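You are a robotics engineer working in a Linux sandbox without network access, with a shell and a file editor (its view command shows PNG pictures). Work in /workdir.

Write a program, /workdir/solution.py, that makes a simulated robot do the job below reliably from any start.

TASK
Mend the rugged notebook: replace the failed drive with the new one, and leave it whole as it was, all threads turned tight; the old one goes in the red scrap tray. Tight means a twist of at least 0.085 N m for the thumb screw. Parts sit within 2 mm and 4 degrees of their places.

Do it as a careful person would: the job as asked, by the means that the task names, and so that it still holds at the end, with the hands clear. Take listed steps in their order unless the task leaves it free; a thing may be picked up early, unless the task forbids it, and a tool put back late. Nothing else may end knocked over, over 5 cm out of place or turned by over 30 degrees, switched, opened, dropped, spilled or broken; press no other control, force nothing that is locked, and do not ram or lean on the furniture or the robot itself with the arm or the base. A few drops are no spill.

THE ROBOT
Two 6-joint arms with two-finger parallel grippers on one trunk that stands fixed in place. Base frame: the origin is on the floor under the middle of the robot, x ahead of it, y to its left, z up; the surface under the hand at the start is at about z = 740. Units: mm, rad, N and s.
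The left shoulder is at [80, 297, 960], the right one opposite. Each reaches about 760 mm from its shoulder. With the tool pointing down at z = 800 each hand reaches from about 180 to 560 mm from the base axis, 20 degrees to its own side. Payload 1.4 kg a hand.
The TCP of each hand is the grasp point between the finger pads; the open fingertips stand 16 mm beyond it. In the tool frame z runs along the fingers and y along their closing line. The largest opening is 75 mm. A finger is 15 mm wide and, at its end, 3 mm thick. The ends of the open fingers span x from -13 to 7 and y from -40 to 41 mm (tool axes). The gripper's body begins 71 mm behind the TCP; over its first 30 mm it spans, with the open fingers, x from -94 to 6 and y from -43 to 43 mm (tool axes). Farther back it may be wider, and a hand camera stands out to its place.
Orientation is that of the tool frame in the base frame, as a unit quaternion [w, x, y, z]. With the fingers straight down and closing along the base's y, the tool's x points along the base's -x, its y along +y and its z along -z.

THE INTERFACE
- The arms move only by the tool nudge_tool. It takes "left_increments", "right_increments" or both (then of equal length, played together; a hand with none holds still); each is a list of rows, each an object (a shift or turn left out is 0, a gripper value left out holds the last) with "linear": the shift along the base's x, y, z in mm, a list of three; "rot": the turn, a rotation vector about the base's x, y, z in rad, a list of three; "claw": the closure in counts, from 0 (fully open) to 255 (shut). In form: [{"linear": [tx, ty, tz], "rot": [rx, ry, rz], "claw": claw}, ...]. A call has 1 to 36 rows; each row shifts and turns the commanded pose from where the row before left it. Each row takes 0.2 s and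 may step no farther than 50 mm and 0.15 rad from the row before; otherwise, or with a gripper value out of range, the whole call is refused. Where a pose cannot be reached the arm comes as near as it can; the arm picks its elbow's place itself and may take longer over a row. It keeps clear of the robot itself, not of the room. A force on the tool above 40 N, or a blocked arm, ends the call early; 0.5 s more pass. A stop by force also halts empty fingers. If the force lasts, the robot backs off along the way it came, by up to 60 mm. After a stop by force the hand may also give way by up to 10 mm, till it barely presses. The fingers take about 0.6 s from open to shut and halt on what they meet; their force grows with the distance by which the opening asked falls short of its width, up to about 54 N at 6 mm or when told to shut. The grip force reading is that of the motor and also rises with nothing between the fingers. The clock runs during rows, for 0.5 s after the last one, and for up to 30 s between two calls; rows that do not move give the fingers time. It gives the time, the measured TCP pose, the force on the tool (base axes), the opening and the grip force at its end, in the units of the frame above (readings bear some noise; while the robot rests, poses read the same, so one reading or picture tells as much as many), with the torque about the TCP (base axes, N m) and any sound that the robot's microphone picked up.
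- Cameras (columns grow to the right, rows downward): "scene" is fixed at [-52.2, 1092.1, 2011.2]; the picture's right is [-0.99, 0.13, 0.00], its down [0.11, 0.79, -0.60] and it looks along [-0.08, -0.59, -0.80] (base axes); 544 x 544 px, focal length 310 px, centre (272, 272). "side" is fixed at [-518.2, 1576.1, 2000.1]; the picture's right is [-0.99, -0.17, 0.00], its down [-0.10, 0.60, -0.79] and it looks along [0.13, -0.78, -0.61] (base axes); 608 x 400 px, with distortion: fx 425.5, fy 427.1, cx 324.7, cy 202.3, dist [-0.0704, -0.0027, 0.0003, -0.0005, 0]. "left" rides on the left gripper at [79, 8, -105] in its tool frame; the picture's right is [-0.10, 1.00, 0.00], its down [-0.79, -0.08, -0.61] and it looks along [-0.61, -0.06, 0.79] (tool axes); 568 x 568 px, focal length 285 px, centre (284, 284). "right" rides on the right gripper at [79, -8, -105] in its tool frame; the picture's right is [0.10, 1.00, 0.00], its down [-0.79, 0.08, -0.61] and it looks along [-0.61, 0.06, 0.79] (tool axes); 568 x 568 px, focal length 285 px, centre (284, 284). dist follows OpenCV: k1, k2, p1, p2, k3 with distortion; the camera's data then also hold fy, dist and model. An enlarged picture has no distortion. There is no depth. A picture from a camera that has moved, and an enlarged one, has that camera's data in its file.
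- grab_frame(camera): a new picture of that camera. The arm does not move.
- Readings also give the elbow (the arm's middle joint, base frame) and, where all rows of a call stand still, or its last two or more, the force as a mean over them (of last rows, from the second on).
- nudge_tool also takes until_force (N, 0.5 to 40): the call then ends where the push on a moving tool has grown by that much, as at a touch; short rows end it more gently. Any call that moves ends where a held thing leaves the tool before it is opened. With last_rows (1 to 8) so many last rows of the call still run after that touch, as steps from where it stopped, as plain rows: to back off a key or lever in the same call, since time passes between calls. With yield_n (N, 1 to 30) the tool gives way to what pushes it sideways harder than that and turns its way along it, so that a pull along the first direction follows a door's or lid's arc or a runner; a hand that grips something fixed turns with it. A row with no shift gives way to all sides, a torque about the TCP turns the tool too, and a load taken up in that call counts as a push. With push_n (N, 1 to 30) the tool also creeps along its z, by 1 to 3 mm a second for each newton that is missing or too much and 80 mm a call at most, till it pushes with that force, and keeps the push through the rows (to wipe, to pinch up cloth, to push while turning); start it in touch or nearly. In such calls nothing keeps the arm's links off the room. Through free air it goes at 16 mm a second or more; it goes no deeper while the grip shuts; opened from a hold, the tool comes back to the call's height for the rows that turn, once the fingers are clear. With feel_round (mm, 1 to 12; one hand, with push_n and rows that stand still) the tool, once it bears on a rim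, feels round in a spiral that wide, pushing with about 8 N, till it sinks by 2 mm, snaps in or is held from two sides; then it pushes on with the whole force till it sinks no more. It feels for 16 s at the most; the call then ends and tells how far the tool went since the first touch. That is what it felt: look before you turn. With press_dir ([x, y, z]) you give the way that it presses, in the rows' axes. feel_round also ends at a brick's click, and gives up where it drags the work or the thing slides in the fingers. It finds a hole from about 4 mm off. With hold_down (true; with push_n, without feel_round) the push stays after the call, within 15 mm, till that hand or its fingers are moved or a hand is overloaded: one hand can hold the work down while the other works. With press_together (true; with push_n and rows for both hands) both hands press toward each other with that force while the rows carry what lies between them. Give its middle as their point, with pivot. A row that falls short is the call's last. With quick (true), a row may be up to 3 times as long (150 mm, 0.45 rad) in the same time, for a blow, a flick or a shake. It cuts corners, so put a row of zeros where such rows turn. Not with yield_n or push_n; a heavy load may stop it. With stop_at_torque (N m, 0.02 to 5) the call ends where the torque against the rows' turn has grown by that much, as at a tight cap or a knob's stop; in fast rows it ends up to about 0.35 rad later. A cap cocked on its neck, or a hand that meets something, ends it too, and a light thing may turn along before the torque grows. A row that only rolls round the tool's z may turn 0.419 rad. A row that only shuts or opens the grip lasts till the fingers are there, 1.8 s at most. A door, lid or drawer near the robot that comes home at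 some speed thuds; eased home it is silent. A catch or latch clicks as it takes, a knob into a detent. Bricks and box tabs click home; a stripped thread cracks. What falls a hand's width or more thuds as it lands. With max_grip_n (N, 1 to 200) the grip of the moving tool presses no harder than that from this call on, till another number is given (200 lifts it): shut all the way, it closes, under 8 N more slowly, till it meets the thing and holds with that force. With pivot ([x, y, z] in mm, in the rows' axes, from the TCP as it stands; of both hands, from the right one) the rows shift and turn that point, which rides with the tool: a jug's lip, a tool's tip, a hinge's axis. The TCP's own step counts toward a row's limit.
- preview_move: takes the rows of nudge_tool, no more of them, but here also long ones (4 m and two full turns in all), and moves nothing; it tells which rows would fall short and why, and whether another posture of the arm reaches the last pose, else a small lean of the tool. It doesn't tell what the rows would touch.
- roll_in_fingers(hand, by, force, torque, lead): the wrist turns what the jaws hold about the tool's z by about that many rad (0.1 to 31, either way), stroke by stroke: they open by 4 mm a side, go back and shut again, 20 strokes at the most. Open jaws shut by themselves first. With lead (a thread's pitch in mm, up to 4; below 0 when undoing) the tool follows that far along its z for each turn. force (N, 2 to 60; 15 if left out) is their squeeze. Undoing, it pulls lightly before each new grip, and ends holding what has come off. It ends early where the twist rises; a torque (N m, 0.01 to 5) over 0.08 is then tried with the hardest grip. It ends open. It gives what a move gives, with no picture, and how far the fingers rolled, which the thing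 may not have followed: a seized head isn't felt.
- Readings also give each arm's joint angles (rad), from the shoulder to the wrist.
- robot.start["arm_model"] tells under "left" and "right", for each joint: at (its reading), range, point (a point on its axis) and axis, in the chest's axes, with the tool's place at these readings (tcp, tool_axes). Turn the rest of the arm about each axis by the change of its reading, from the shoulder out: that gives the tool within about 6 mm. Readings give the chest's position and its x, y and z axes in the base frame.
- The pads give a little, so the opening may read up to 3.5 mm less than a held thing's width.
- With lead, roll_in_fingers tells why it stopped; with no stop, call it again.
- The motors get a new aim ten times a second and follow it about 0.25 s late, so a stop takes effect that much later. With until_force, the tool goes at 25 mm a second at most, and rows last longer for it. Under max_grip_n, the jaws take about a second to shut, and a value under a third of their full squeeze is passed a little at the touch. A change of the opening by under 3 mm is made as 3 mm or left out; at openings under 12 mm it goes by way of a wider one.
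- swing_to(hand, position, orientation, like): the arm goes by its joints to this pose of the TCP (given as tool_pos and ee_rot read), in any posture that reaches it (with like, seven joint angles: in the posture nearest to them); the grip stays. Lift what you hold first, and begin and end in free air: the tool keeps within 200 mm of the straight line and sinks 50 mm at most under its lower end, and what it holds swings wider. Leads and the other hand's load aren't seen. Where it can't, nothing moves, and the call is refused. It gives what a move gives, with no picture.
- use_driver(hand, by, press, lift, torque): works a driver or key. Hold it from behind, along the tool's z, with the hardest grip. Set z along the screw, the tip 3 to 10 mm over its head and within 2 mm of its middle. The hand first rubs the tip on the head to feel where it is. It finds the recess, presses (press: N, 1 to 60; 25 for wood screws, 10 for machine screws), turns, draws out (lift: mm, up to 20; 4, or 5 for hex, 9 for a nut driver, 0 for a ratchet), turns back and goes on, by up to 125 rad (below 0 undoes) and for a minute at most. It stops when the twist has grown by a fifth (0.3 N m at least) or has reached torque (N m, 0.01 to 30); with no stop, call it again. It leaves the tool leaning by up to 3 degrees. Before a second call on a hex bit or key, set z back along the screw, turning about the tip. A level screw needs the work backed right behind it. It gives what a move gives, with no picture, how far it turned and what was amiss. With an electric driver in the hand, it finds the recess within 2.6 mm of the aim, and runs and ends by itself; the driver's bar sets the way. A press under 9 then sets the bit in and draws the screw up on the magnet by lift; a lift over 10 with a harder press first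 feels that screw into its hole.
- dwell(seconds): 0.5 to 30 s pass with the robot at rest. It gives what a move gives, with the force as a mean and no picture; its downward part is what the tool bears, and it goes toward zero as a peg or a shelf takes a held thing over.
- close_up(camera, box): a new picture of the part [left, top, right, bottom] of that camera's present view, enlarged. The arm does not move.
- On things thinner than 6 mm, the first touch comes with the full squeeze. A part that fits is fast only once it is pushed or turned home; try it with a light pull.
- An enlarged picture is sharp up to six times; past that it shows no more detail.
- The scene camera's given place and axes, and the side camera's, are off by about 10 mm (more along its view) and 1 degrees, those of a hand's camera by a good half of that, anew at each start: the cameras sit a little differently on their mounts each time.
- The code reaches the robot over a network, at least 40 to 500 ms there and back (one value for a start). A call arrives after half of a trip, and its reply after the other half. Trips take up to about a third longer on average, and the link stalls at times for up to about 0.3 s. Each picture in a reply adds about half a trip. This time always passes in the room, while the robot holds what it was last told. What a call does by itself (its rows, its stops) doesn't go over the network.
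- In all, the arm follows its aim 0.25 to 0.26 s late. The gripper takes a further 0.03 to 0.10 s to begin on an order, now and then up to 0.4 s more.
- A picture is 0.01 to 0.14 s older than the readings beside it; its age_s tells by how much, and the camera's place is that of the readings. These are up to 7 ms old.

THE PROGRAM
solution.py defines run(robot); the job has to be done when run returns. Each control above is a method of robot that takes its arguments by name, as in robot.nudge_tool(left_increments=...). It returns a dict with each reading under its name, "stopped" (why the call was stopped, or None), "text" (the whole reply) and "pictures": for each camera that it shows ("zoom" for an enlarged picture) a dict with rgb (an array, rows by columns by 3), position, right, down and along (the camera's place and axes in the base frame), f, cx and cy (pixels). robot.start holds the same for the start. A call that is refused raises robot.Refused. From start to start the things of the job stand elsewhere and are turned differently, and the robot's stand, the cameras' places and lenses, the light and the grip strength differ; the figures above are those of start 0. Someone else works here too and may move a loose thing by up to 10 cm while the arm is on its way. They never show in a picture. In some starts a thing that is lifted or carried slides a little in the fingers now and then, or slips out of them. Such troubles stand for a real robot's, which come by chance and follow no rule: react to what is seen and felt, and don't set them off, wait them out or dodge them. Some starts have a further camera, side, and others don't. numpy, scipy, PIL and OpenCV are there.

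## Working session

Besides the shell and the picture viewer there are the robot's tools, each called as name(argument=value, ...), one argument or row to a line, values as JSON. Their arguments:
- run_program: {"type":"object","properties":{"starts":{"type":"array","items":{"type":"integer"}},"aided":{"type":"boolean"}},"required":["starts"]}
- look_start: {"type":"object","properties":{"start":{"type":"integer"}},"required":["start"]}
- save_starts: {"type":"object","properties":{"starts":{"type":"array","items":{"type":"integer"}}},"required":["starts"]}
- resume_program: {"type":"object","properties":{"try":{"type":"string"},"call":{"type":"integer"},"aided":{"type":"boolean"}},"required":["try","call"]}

Start 0 reads:
time_s: 0.0
left_tool_pos: [304.6, 252.6, 971.2]
left_ee_rot: [0.001, 0.001, 1.0, 0.004]
left_contact_force: [0.2, 0.2, -0.7]
left_torque: [-0.02, -0.03, 0.03]
left_opening: 74.9
left_grasp_force: 0.1
left_joint angles: [0.168, 0.077, 0.0, 1.78, 1.285, 1.58, 0.166]
left_elbow: [99.9, 292.8, 1223.0]
right_tool_pos: [317.0, -100.3, 971.9]
right_ee_rot: [-0.001, -0.002, 1.0, 0.006]
right_contact_force: [-0.8, -0.5, 0.2]
right_torque: [0.02, 0.0, 0.0]
right_opening: 74.9
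right_grasp_force: 0.0
right_joint angles: [0.581, 0.34, 0.0, 1.459, 1.339, 1.56, 0.578]
right_elbow: [150.1, -241.1, 1209.1]
chest position: [0.0, -0.0, 960.1]
chest axes: [[1.0, 0.0, 0.0], [0.0, 1.0, 0.0], [0.0, 0.0, 1.0]]
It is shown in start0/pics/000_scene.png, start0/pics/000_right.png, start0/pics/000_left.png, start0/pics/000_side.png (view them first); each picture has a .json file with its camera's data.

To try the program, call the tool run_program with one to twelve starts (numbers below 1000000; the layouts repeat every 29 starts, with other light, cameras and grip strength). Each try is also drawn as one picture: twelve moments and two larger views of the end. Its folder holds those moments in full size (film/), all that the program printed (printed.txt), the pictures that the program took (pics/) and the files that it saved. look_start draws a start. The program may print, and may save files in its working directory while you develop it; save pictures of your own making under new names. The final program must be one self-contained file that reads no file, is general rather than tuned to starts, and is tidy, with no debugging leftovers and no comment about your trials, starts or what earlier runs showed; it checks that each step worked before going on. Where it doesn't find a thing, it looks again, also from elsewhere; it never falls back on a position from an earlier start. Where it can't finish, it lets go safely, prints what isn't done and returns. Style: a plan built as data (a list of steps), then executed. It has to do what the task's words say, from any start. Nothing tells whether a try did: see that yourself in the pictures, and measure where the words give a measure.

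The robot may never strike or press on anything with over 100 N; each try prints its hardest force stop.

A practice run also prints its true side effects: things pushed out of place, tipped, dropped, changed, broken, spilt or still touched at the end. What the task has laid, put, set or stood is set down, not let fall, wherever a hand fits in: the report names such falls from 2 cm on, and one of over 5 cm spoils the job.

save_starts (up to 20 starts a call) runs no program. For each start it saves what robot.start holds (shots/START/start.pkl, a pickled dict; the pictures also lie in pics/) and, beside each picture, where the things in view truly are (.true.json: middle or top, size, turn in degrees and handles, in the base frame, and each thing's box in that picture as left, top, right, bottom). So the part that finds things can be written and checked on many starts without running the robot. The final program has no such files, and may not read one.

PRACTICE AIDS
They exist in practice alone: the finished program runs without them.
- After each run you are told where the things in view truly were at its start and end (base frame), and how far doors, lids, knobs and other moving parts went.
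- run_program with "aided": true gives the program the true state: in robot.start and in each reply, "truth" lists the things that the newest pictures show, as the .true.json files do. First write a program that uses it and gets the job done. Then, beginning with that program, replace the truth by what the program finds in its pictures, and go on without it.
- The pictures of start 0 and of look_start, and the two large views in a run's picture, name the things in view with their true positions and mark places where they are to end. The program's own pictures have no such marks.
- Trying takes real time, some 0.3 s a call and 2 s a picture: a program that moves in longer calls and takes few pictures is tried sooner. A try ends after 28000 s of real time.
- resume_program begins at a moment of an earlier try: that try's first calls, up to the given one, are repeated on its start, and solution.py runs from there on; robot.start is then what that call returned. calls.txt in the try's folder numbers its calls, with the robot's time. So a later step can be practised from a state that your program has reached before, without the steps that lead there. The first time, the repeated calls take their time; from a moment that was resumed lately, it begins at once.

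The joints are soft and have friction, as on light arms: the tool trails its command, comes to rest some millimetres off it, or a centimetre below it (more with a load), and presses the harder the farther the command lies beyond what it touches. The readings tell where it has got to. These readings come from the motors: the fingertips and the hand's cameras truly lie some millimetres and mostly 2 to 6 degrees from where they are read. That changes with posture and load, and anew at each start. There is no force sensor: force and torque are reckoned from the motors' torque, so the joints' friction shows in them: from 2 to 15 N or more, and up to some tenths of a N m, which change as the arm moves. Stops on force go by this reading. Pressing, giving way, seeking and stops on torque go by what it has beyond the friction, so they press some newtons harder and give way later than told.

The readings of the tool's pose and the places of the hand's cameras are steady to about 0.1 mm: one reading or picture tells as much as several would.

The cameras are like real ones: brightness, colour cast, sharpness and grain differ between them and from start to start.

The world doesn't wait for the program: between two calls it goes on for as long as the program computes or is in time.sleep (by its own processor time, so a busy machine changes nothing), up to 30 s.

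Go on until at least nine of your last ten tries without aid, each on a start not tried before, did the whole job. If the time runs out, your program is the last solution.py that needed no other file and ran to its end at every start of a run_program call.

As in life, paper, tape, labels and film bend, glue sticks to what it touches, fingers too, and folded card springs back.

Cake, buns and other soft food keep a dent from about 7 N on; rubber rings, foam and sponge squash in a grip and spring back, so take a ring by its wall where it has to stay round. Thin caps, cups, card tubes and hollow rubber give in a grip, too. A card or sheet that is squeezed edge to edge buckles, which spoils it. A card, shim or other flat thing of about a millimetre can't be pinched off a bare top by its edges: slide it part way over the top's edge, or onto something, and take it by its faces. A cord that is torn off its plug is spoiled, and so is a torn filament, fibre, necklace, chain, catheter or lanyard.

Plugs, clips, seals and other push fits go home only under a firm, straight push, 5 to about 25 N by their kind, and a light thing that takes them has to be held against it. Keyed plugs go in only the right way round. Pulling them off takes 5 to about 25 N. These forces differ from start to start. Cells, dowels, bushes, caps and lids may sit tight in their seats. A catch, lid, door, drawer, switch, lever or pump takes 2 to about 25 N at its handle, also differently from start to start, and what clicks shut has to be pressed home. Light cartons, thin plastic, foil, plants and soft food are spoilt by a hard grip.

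```bash
cd /workdir; ls -laR . | head -50; cat start0/pics/*.json; nproc; free -g; python3 -c "import cv2, numpy, scipy; print(cv2.__version__, numpy.__version__, scipy.__version__)"
```

```text
.:
total 16
drwxr-xr-x  4 agent agent 4096 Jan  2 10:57 .
drwxr-xr-x 22 root  root  4096 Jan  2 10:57 ..
drwxr-xr-x  2 agent agent 4096 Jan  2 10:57 pics
drwxr-xr-x  3 agent agent 4096 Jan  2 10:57 start0

./pics:
total 8
drwxr-xr-x 2 agent agent 4096 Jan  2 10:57 .
drwxr-xr-x 4 agent agent 4096 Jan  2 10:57 ..

./start0:
total 12
drwxr-xr-x 3 agent agent 4096 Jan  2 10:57 .
drwxr-xr-x 4 agent agent 4096 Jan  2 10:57 ..
drwxr-xr-x 2 agent agent 4096 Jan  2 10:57 pics

./start0/pics:
total 1740
drwxr-xr-x 2 agent agent   4096 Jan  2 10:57 .
drwxr-xr-x 3 agent agent   4096 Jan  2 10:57 ..
-rw-r--r-- 1 agent agent    195 Jan  1  1970 000_left.json
-rw-r--r-- 1 agent agent 461834 Jan  1  1970 000_left.png
-rw-r--r-- 1 agent agent    196 Jan  1  1970 000_right.json
-rw-r--r-- 1 agent agent 514902 Jan  1  1970 000_right.png
-rw-r--r-- 1 agent agent    196 Jan  1  1970 000_scene.json
-rw-r--r-- 1 agent agent 462399 Jan  1  1970 000_scene.png
-rw-r--r-- 1 agent agent    278 Jan  1  1970 000_side.json
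-rw-r--r-- 1 agent agent 313012 Jan  1  1970 000_side.png
{"position": [224.7, 260.0, 1076.9], "right": [0.0981, 0.9951, 0.0088], "down": [0.7856, -0.0829, 0.6132], "along": [0.611, -0.0532, -0.7898], "f": 285.3, "cx": 284.0, "cy": 284.0, "age_s": 0.02}{"position": [238.8, -109.0, 1075.8], "right": [-0.1013, 0.9948, 0.012], "down": [0.7876, 0.0728, 0.6118], "along": [0.6078, 0.0715, -0.7909], "f": 285.3, "cx": 284.0, "cy": 284.0, "age_s": 0.029}{"position": [-52.2, 1092.1, 2011.2], "right": [-0.9913, 0.1319, 0.0], "down": [0.1056, 0.7939, -0.5988], "along": [-0.079, -0.5935, -0.8009], "f": 310.4, "cx": 272.0, "cy": 272.0, "age_s": 0.044}{"position": [-518.2, 1576.1, 2000.1], "right": [-0.9857, -0.1683, 0.0], "down": [-0.1026, 0.6012, -0.7925], "along": [0.1333, -0.7812, -0.6099], "f": 425.5, "cx": 324.7, "cy": 202.3, "fy": 427.1, "dist": [-0.0704, -0.0027, 0.0003, -0.0005, 0], "model": "radial", "age_s": 0.03}2
               total        used        free      shared  buff/cache   available
Mem:               3           0           3           0           0           3
Swap:              0           0           0
4.12.0 2.3.5 1.16.1
```

View /workdir/start0/pics/000_scene.png

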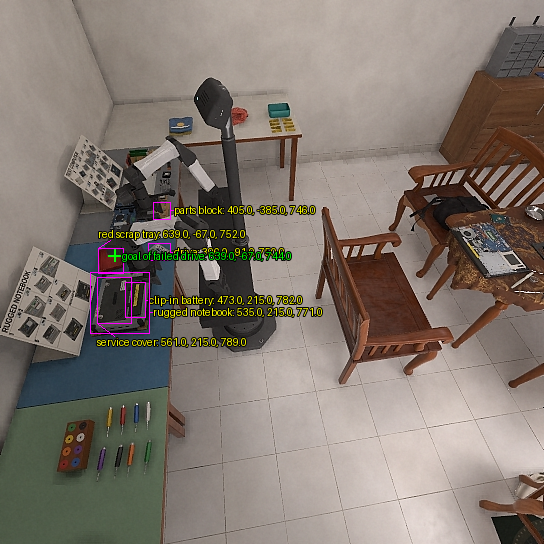

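View /workdir/start0/pics/000_right.png

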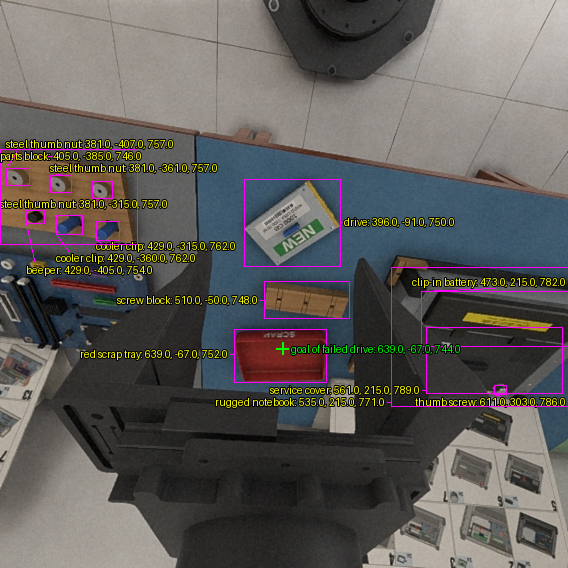

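View /workdir/start0/pics/000_left.png

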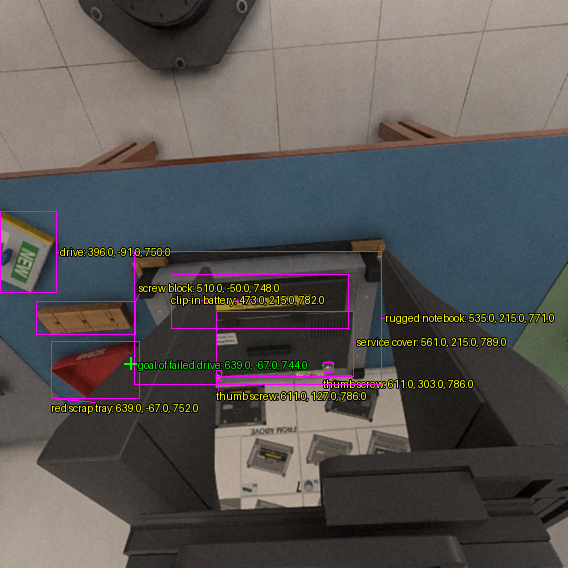

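View /workdir/start0/pics/000_side.png

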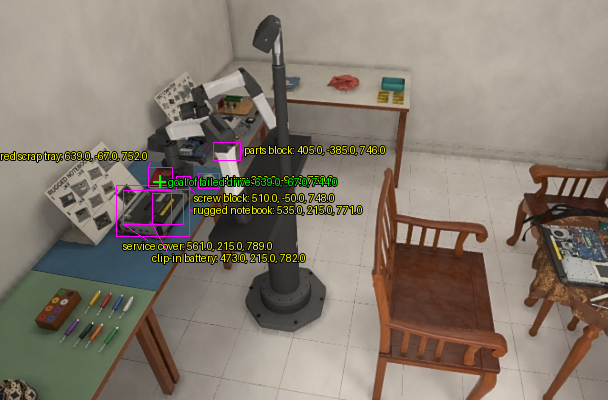

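save_starts(
  starts=[0,1,2,3,4,5,6,7,8,9,10,11,12,13,14,15,16,17,18,19],
)

```text
shots/0: start.pkl, pics/000_scene.true.json, pics/000_right.true.json, pics/000_left.true.json, pics/000_side.true.json
shots/1: start.pkl, pics/000_scene.true.json, pics/000_right.true.json, pics/000_left.true.json, pics/000_side.true.json
shots/2: start.pkl, pics/000_scene.true.json, pics/000_right.true.json, pics/000_left.true.json, pics/000_side.true.json
shots/3: start.pkl, pics/000_scene.true.json, pics/000_right.true.json, pics/000_left.true.json, pics/000_side.true.json
shots/4: start.pkl, pics/000_scene.true.json, pics/000_right.true.json, pics/000_left.true.json, pics/000_side.true.json
shots/5: start.pkl, pics/000_scene.true.json, pics/000_right.true.json, pics/000_left.true.json, pics/000_side.true.json
shots/6: start.pkl, pics/000_scene.true.json, pics/000_right.true.json, pics/000_left.true.json, pics/000_side.true.json
shots/7: start.pkl, pics/000_scene.true.json, pics/000_right.true.json, pics/000_left.true.json, pics/000_side.true.json
shots/8: start.pkl, pics/000_scene.true.json, pics/000_right.true.json, pics/000_left.true.json, pics/000_side.true.json
shots/9: start.pkl, pics/000_scene.true.json, pics/000_right.true.json, pics/000_left.true.json, pics/000_side.true.json
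shots/10: start.pkl, pics/000_scene.true.json, pics/000_right.true.json, pics/000_left.true.json, pics/000_side.true.json
shots/11: start.pkl, pics/000_scene.true.json, pics/000_right.true.json, pics/000_left.true.json, pics/000_side.true.json
shots/12: start.pkl, pics/000_scene.true.json, pics/000_right.true.json, pics/000_left.true.json, pics/000_side.true.json
shots/13: start.pkl, pics/000_scene.true.json, pics/000_right.true.json, pics/000_left.true.json, pics/000_side.true.json
shots/14: start.pkl, pics/000_scene.true.json, pics/000_right.true.json, pics/000_left.true.json, pics/000_side.true.json
shots/15: start.pkl, pics/000_scene.true.json, pics/000_right.true.json, pics/000_left.true.json, pics/000_side.true.json
shots/16: start.pkl, pics/000_scene.true.json, pics/000_right.true.json, pics/000_left.true.json, pics/000_side.true.json
shots/17: start.pkl, pics/000_scene.true.json, pics/000_right.true.json, pics/000_left.true.json, pics/000_side.true.json
shots/18: start.pkl, pics/000_scene.true.json, pics/000_right.true.json, pics/000_left.true.json, pics/000_side.true.json
shots/19: start.pkl, pics/000_scene.true.json, pics/000_right.true.json, pics/000_left.true.json, pics/000_side.true.json
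```

```bash
cd /workdir; ls shots/0 shots/0/pics; cat shots/0/pics/000_right.true.json; echo; cat shots/0/pics/000_left.true.json; echo; cat shots/0/pics/000_scene.true.json; python3 -c "
import pickle
s=pickle.load(open('shots/0/start.pkl','rb'))
for k,v in s.items():
    if k=='pictures':
        for c,p in v.items(): print(c,{kk:(vv if kk!='rgb' else vv.shape) for kk,vv in p.items()})
    else: print(k,v)
"
```

```text
shots/0:
pics
start.pkl

shots/0/pics:
000_left.json
000_left.png
000_left.true.json
000_right.json
000_right.png
000_right.true.json
000_scene.json
000_scene.png
000_scene.true.json
000_side.json
000_side.png
000_side.true.json
{"time_s": 0.0, "things": [{"name": "service cover", "centre": [561.0, 215.0, 789.0], "size": [236.0, 122.0, 13.0], "yaw": -90.0, "tilt": 0, "foot_top_z": [783.0, 796.0], "box": [426, 327, 562, 393]}, {"name": "drive", "centre": [396.0, -91.0, 750.0], "size": [100.0, 70.0, 20.0], "yaw": -44.0, "tilt": 0, "foot_top_z": [740.0, 760.0], "box": [244, 179, 340, 266]}, {"name": "clip-in battery", "centre": [473.0, 215.0, 782.0], "size": [210.0, 72.0, 28.0], "yaw": -90.0, "tilt": 0, "foot_top_z": [768.0, 796.0], "box": [421, 291, 568, 346]}, {"name": "thumb screw", "centre": [611.0, 303.0, 786.0], "size": [14.0, 14.0, 17.0], "yaw": -90.0, "tilt": 0, "foot_top_z": [778.0, 795.0], "box": [494, 385, 506, 394]}, {"name": "thumb screw", "centre": [611.0, 127.0, 786.0], "size": [14.0, 14.0, 17.0], "yaw": -90.0, "tilt": 0, "foot_top_z": [778.0, 795.0]}, {"name": "red scrap tray", "top": [639.0, -67.0, 744.0], "size": [140.0, 100.0], "yaw": -78.0}, {"name": "screw block", "centre": [510.0, -50.0, 748.0], "size": [120.0, 40.0, 16.0], "yaw": -90.0, "tilt": 0, "foot_top_z": [740.0, 756.0], "box": [264, 281, 349, 318]}, {"name": "steel thumb nut",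 "centre": [381.0, -315.0, 757.0], "size": [16.0, 16.0, 10.0], "yaw": 90.0, "tilt": 0, "foot_top_z": [752.0, 762.0], "box": [92, 181, 112, 198]}, {"name": "rugged notebook", "centre": [535.0, 215.0, 771.0], "size": [294.0, 218.0, 50.0], "yaw": -90.0, "tilt": 0, "foot_top_z": [746.0, 796.0], "box": [391, 267, 568, 406]}, {"name": "cooler clip", "centre": [429.0, -315.0, 762.0], "size": [13.0, 13.0, 34.0], "yaw": -90.0, "tilt": 0, "foot_top_z": [745.0, 779.0], "box": [96, 221, 119, 240]}, {"name": "steel thumb nut", "centre": [381.0, -361.0, 757.0], "size": [16.0, 16.0, 10.0], "yaw": 90.0, "tilt": 0, "foot_top_z": [752.0, 762.0], "box": [50, 175, 71, 192]}, {"name": "cooler clip", "centre": [429.0, -360.0, 762.0], "size": [13.0, 13.0, 34.0], "yaw": -90.0, "tilt": 0, "foot_top_z": [745.0, 779.0], "box": [56, 215, 82, 234]}, {"name": "parts block", "centre": [405.0, -385.0, 746.0], "size": [184.0, 92.0, 12.0], "yaw": -90.0, "tilt": 0, "foot_top_z": [740.0, 752.0], "box": [0, 149, 137, 244]}, {"name": "steel thumb nut", "centre": [381.0, -407.0, 757.0], "size": [16.0, 16.0, 10.0], "yaw": 90.0, "tilt": 0, "foot_top_z": [752.0, 762.0], "box": [6, 168, 29, 185]}, {"name": "beeper", "centre": [429.0, -405.0, 754.0], "size": [12.0, 12.0, 17.0], "yaw": -90.0, "tilt": 0, "foot_top_z": [746.0, 763.0], "box": [26, 210, 44, 223]}, {"name": "red scrap tray", "centre": [639.0, -67.0, 752.0], "size": [150.0, 110.0, 25.0], "yaw": -78.0, "tilt": 0, "foot_top_z": [740.0, 765.0], "box": [234, 329, 326, 382]}]}
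{"time_s": 0.0, "things": [{"name": "service cover", "centre": [561.0, 215.0, 789.0], "size": [236.0, 122.0, 13.0], "yaw": -90.0, "tilt": 0, "foot_top_z": [783.0, 796.0], "box": [216, 311, 353, 376]}, {"name": "drive", "centre": [396.0, -91.0, 750.0], "size": [100.0, 70.0, 20.0], "yaw": -44.0, "tilt": 0, "foot_top_z": [740.0, 760.0], "box": [0, 211, 56, 292]}, {"name": "clip-in battery", "centre": [473.0, 215.0, 782.0], "size": [210.0, 72.0, 28.0], "yaw": -90.0, "tilt": 0, "foot_top_z": [768.0, 796.0], "box": [171, 274, 348, 328]}, {"name": "thumb screw", "centre": [611.0, 303.0, 786.0], "size": [14.0, 14.0, 17.0], "yaw": -90.0, "tilt": 0, "foot_top_z": [778.0, 795.0], "box": [323, 362, 333, 372]}, {"name": "thumb screw", "centre": [611.0, 127.0, 786.0], "size": [14.0, 14.0, 17.0], "yaw": -90.0, "tilt": 0, "foot_top_z": [778.0, 795.0], "box": [216, 370, 221, 380]}, {"name": "red scrap tray", "top": [639.0, -67.0, 744.0], "size": [140.0, 100.0], "yaw": -78.0}, {"name": "screw block", "centre": [510.0, -50.0, 748.0], "size": [120.0, 40.0, 16.0], "yaw": -90.0, "tilt": 0, "foot_top_z": [740.0, 756.0], "box": [36, 301, 135, 334]}, {"name": "steel thumb nut", "centre": [381.0, -315.0, 757.0], "size": [16.0, 16.0, 10.0], "yaw": 90.0, "tilt": 0, "foot_top_z": [752.0, 762.0]}, {"name": "rugged notebook", "centre": [535.0, 215.0, 771.0], "size": [294.0, 218.0, 50.0], "yaw": -90.0, "tilt": 0, "foot_top_z": [746.0, 796.0], "box": [134, 251, 381, 384]}, {"name": "cooler clip", "centre": [429.0, -315.0, 762.0], "size": [13.0, 13.0, 34.0], "yaw": -90.0, "tilt": 0, "foot_top_z": [745.0, 779.0]}, {"name": "steel thumb nut", "centre": [381.0, -361.0, 757.0], "size": [16.0, 16.0, 10.0], "yaw": 90.0, "tilt": 0, "foot_top_z": [752.0, 762.0]}, {"name": "cooler clip", "centre": [429.0, -360.0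, 762.0], "size": [13.0, 13.0, 34.0], "yaw": -90.0, "tilt": 0, "foot_top_z": [745.0, 779.0]}, {"name": "parts block", "centre": [405.0, -385.0, 746.0], "size": [184.0, 92.0, 12.0], "yaw": -90.0, "tilt": 0, "foot_top_z": [740.0, 752.0]}, {"name": "steel thumb nut", "centre": [381.0, -407.0, 757.0], "size": [16.0, 16.0, 10.0], "yaw": 90.0, "tilt": 0, "foot_top_z": [752.0, 762.0]}, {"name": "beeper", "centre": [429.0, -405.0, 754.0], "size": [12.0, 12.0, 17.0], "yaw": -90.0, "tilt": 0, "foot_top_z": [746.0, 763.0]}, {"name": "red scrap tray", "centre": [639.0, -67.0, 752.0], "size": [150.0, 110.0, 25.0], "yaw": -78.0, "tilt": 0, "foot_top_z": [740.0, 765.0], "box": [51, 341, 139, 398]}]}
{"time_s": 0.0, "things": [{"name": "service cover", "centre": [561.0, 215.0, 789.0], "size": [236.0, 122.0, 13.0], "yaw": -90.0, "tilt": 0, "foot_top_z": [783.0, 796.0], "box": [97, 277, 131, 323]}, {"name": "drive", "centre": [396.0, -91.0, 750.0], "size": [100.0, 70.0, 20.0], "yaw": -44.0, "tilt": 0, "foot_top_z": [740.0, 760.0], "box": [148, 243, 170, 260]}, {"name": "clip-in battery", "centre": [473.0, 215.0, 782.0], "size": [210.0, 72.0, 28.0], "yaw": -90.0, "tilt": 0, "foot_top_z": [768.0, 796.0], "box": [125, 282, 145, 317]}, {"name": "thumb screw", "centre": [611.0, 303.0, 786.0], "size": [14.0, 14.0, 17.0], "yaw": -90.0, "tilt": 0, "foot_top_z": [778.0, 795.0]}, {"name": "thumb screw", "centre": [611.0, 127.0, 786.0], "size": [14.0, 14.0, 17.0], "yaw": -90.0, "tilt": 0, "foot_top_z": [778.0, 795.0]}, {"name": "red scrap tray", "top": [639.0, -67.0, 744.0], "size": [140.0, 100.0], "yaw": -78.0}, {"name": "screw block", "centre": [510.0, -50.0, 748.0], "size": [120.0, 40.0, 16.0], "yaw": -90.0, "tilt": 0, "foot_top_z": [740.0, 756.0]}, {"name": "steel thumb nut", "centre": [381.0, -315.0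, 757.0], "size": [16.0, 16.0, 10.0], "yaw": 90.0, "tilt": 0, "foot_top_z": [752.0, 762.0]}, {"name": "rugged notebook", "centre": [535.0, 215.0, 771.0], "size": [294.0, 218.0, 50.0], "yaw": -90.0, "tilt": 0, "foot_top_z": [746.0, 796.0], "box": [90, 272, 149, 333]}, {"name": "cooler clip", "centre": [429.0, -315.0, 762.0], "size": [13.0, 13.0, 34.0], "yaw": -90.0, "tilt": 0, "foot_top_z": [745.0, 779.0]}, {"name": "steel thumb nut", "centre": [381.0, -361.0, 757.0], "size": [16.0, 16.0, 10.0], "yaw": 90.0, "tilt": 0, "foot_top_z": [752.0, 762.0]}, {"name": "cooler clip", "centre": [429.0, -360.0, 762.0], "size": [13.0, 13.0, 34.0], "yaw": -90.0, "tilt": 0, "foot_top_z": [745.0, 779.0]}, {"name": "parts block", "centre": [405.0, -385.0, 746.0], "size": [184.0, 92.0, 12.0], "yaw": -90.0, "tilt": 0, "foot_top_z": [740.0, 752.0], "box": [153, 202, 170, 219]}, {"name": "steel thumb nut", "centre": [381.0, -407.0, 757.0], "size": [16.0, 16.0, 10.0], "yaw": 90.0, "tilt": 0, "foot_top_z": [752.0, 762.0]}, {"name": "beeper", "centre": [429.0, -405.0, 754.0], "size": [12.0, 12.0, 17.0], "yaw": -90.0, "tilt": 0, "foot_top_z": [746.0, 763.0]}, {"name": "red scrap tray", "centre": [639.0, -67.0, 752.0], "size": [150.0, 110.0, 25.0], "yaw": -78.0, "tilt": 0, "foot_top_z": [740.0, 765.0], "box": [98, 248, 123, 273]}]}stopped None
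text time_s: 0.0
left_tool_pos: [304.6, 252.6, 971.2]
left_ee_rot: [0.001, 0.001, 1.0, 0.004]
left_contact_force: [0.2, 0.2, -0.7]
left_torque: [-0.02, -0.03, 0.03]
left_opening: 74.9
left_grasp_force: 0.1
left_joint angles: [0.168, 0.077, 0.0, 1.78, 1.285, 1.58, 0.166]
left_elbow: [99.9, 292.8, 1223.0]
right_tool_pos: [317.0, -100.3, 971.9]
right_ee_rot: [-0.001, -0.002, 1.0, 0.006]
right_contact_force: [-0.8, -0.5, 0.2]
right_torque: [0.02, 0.0, 0.0]
right_opening: 74.9
right_grasp_force: 0.0
right_joint angles: [0.581, 0.34, 0.0, 1.459, 1.339, 1.56, 0.578]
right_elbow: [150.1, -241.1, 1209.1]
chest position: [0.0, -0.0, 960.1]
chest axes: [[1.0, 0.0, 0.0], [0.0, 1.0, 0.0], [0.0, 0.0, 1.0]]
time_s 0.0
left_tool_pos [304.6, 252.6, 971.2]
left_ee_rot [0.001, 0.001, 1.0, 0.004]
left_contact_force [0.2, 0.2, -0.7]
left_torque [-0.02, -0.03, 0.03]
left_opening 74.9
left_grasp_force 0.1
left_joint angles [0.168, 0.077, 0.0, 1.78, 1.285, 1.58, 0.166]
left_elbow [99.9, 292.8, 1223.0]
right_tool_pos [317.0, -100.3, 971.9]
right_ee_rot [-0.001, -0.002, 1.0, 0.006]
right_contact_force [-0.8, -0.5, 0.2]
right_torque [0.02, 0.0, 0.0]
right_opening 74.9
right_grasp_force 0.0
right_joint angles [0.581, 0.34, 0.0, 1.459, 1.339, 1.56, 0.578]
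right_elbow [150.1, -241.1, 1209.1]
chest position [0.0, -0.0, 960.1]
chest axes [[1.0, 0.0, 0.0], [0.0, 1.0, 0.0], [0.0, 0.0, 1.0]]
scene {'position': array([ -52.2, 1092.1, 2011.2]), 'right': array([-0.9913,  0.1319,  0.    ]), 'down': array([ 0.1056,  0.7939, -0.5988]), 'along': array([-0.079 , -0.5935, -0.8009]), 'f': 310.4, 'cx': 272.0, 'cy': 272.0, 'age_s': 0.044, 'rgb': (544, 544, 3)}
right {'position': array([ 238.8, -109. , 1075.8]), 'right': array([-0.1013,  0.9948,  0.012 ]), 'down': array([0.7876, 0.0728, 0.6118]), 'along': array([ 0.6078,  0.0715, -0.7909]), 'f': 285.3, 'cx': 284.0, 'cy': 284.0, 'age_s': 0.029, 'rgb': (568, 568, 3)}
left {'position': array([ 224.7,  260. , 1076.9]), 'right': array([0.0981, 0.9951, 0.0088]), 'down': array([ 0.7856, -0.0829,  0.6132]), 'along': array([ 0.611 , -0.0532, -0.7898]), 'f': 285.3, 'cx': 284.0, 'cy': 284.0, 'age_s': 0.02, 'rgb': (568, 568, 3)}
side {'position': array([-518.2, 1576.1, 2000.1]), 'right': array([-0.9857, -0.1683,  0.    ]), 'down': array([-0.1026,  0.6012, -0.7925]), 'along': array([ 0.1333, -0.7812, -0.6099]), 'f': 425.5, 'cx': 324.7, 'cy': 202.3, 'fy': 427.1, 'dist': array([-0.0704, -0.0027,  0.0003, -0.0005,  0.    ]), 'model': 'radial', 'age_s': 0.03, 'rgb': (400, 608, 3)}
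arm_model {'left': {'at': [0.16773, 0.07679, 0.00017, 1.77989, 1.28386, 1.57935, 0.16668], 'range': [[-2.58309, 3.01942], [-1.53589, 2.05949], [0.0, 0.0], [0.03491, 3.05433], [-1.53589, 1.53589], [0.03491, 3.10669], [-2.05949, 2.05949]], 'point': [[60.0, 300.0, -40.9], [79.7, 296.6, 0.0], [79.7, 296.6, 0.0], [99.7, 293.3, 263.2], [348.1, 251.2, 251.7], [387.1, 244.6, 177.7], [348.3, 251.5, 142.4]], 'axis': [[0.0, 0.0, -1.0], [0.1669, 0.986, 0.0], [0.0, 0.0, 0.0], [0.1669, 0.986, 0.0], [0.1669, 0.986, 0.0], [0.986, -0.1669, 0.001], [-0.0024, -0.0083, 1.0]], 'slides': [False, False, False, False, False, False, False], 'tcp': [304.6, 252.7, 11.3], 'tool_axes': [[-1.0, 0.001, -0.0024], [0.001, 1.0, 0.0083], [0.0024, 0.0083, -1.0]]}, 'right': {'at': [0.58119, 0.33964, 0.0, 1.4584, 1.33832, 1.5605, 0.5777], 'range': [[-2.58309, 3.01942], [-1.53589, 2.05949], [0.0, 0.0], [0.03491, 3.05433], [-1.53589, 1.53589], [0.03491, 3.10669], [-2.05949, 2.05949]], 'point': [[60.0, -300.0, -40.9], [76.7, -289.0, 0.0], [76.7, -289.0, 0.0], [150.2, -240.7, 248.9], [361.0, -102.2, 252.2], [394.4, -80.4, 178.4], [361.3, -101.6, 142.9]], 'axis': [[0.0, 0.0, 1.0], [-0.549, 0.8358, 0.0], [0.0, 0.0, 0.0], [-0.549, 0.8358, 0.0], [-0.549, 0.8358, 0.0], [-0.8358, -0.549, -0.0054], [-0.0011, 0.0115, -0.9999]], 'slides': [False, False, False, False, False, False, False], 'tcp': [317.2, -100.3, 12.0], 'tool_axes': [[-1.0, -0.0035, 0.0011], [-0.0035, 0.9999, 0.0115], [-0.0011, 0.0115, -0.9999]]}}
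```

save_starts(
  starts=[20,21,22,23,24,25,26,27,28],
)

```text
shots/20: start.pkl, pics/000_scene.true.json, pics/000_right.true.json, pics/000_left.true.json, pics/000_side.true.json
shots/21: start.pkl, pics/000_scene.true.json, pics/000_right.true.json, pics/000_left.true.json, pics/000_side.true.json
shots/22: start.pkl, pics/000_scene.true.json, pics/000_right.true.json, pics/000_left.true.json, pics/000_side.true.json
shots/23: start.pkl, pics/000_scene.true.json, pics/000_right.true.json, pics/000_left.true.json, pics/000_side.true.json
shots/24: start.pkl, pics/000_scene.true.json, pics/000_right.true.json, pics/000_left.true.json, pics/000_side.true.json
shots/25: start.pkl, pics/000_scene.true.json, pics/000_right.true.json, pics/000_left.true.json, pics/000_side.true.json
shots/26: start.pkl, pics/000_scene.true.json, pics/000_right.true.json, pics/000_left.true.json, pics/000_side.true.json
shots/27: start.pkl, pics/000_scene.true.json, pics/000_right.true.json, pics/000_left.true.json, pics/000_side.true.json
shots/28: start.pkl, pics/000_scene.true.json, pics/000_right.true.json, pics/000_left.true.json, pics/000_side.true.json
```

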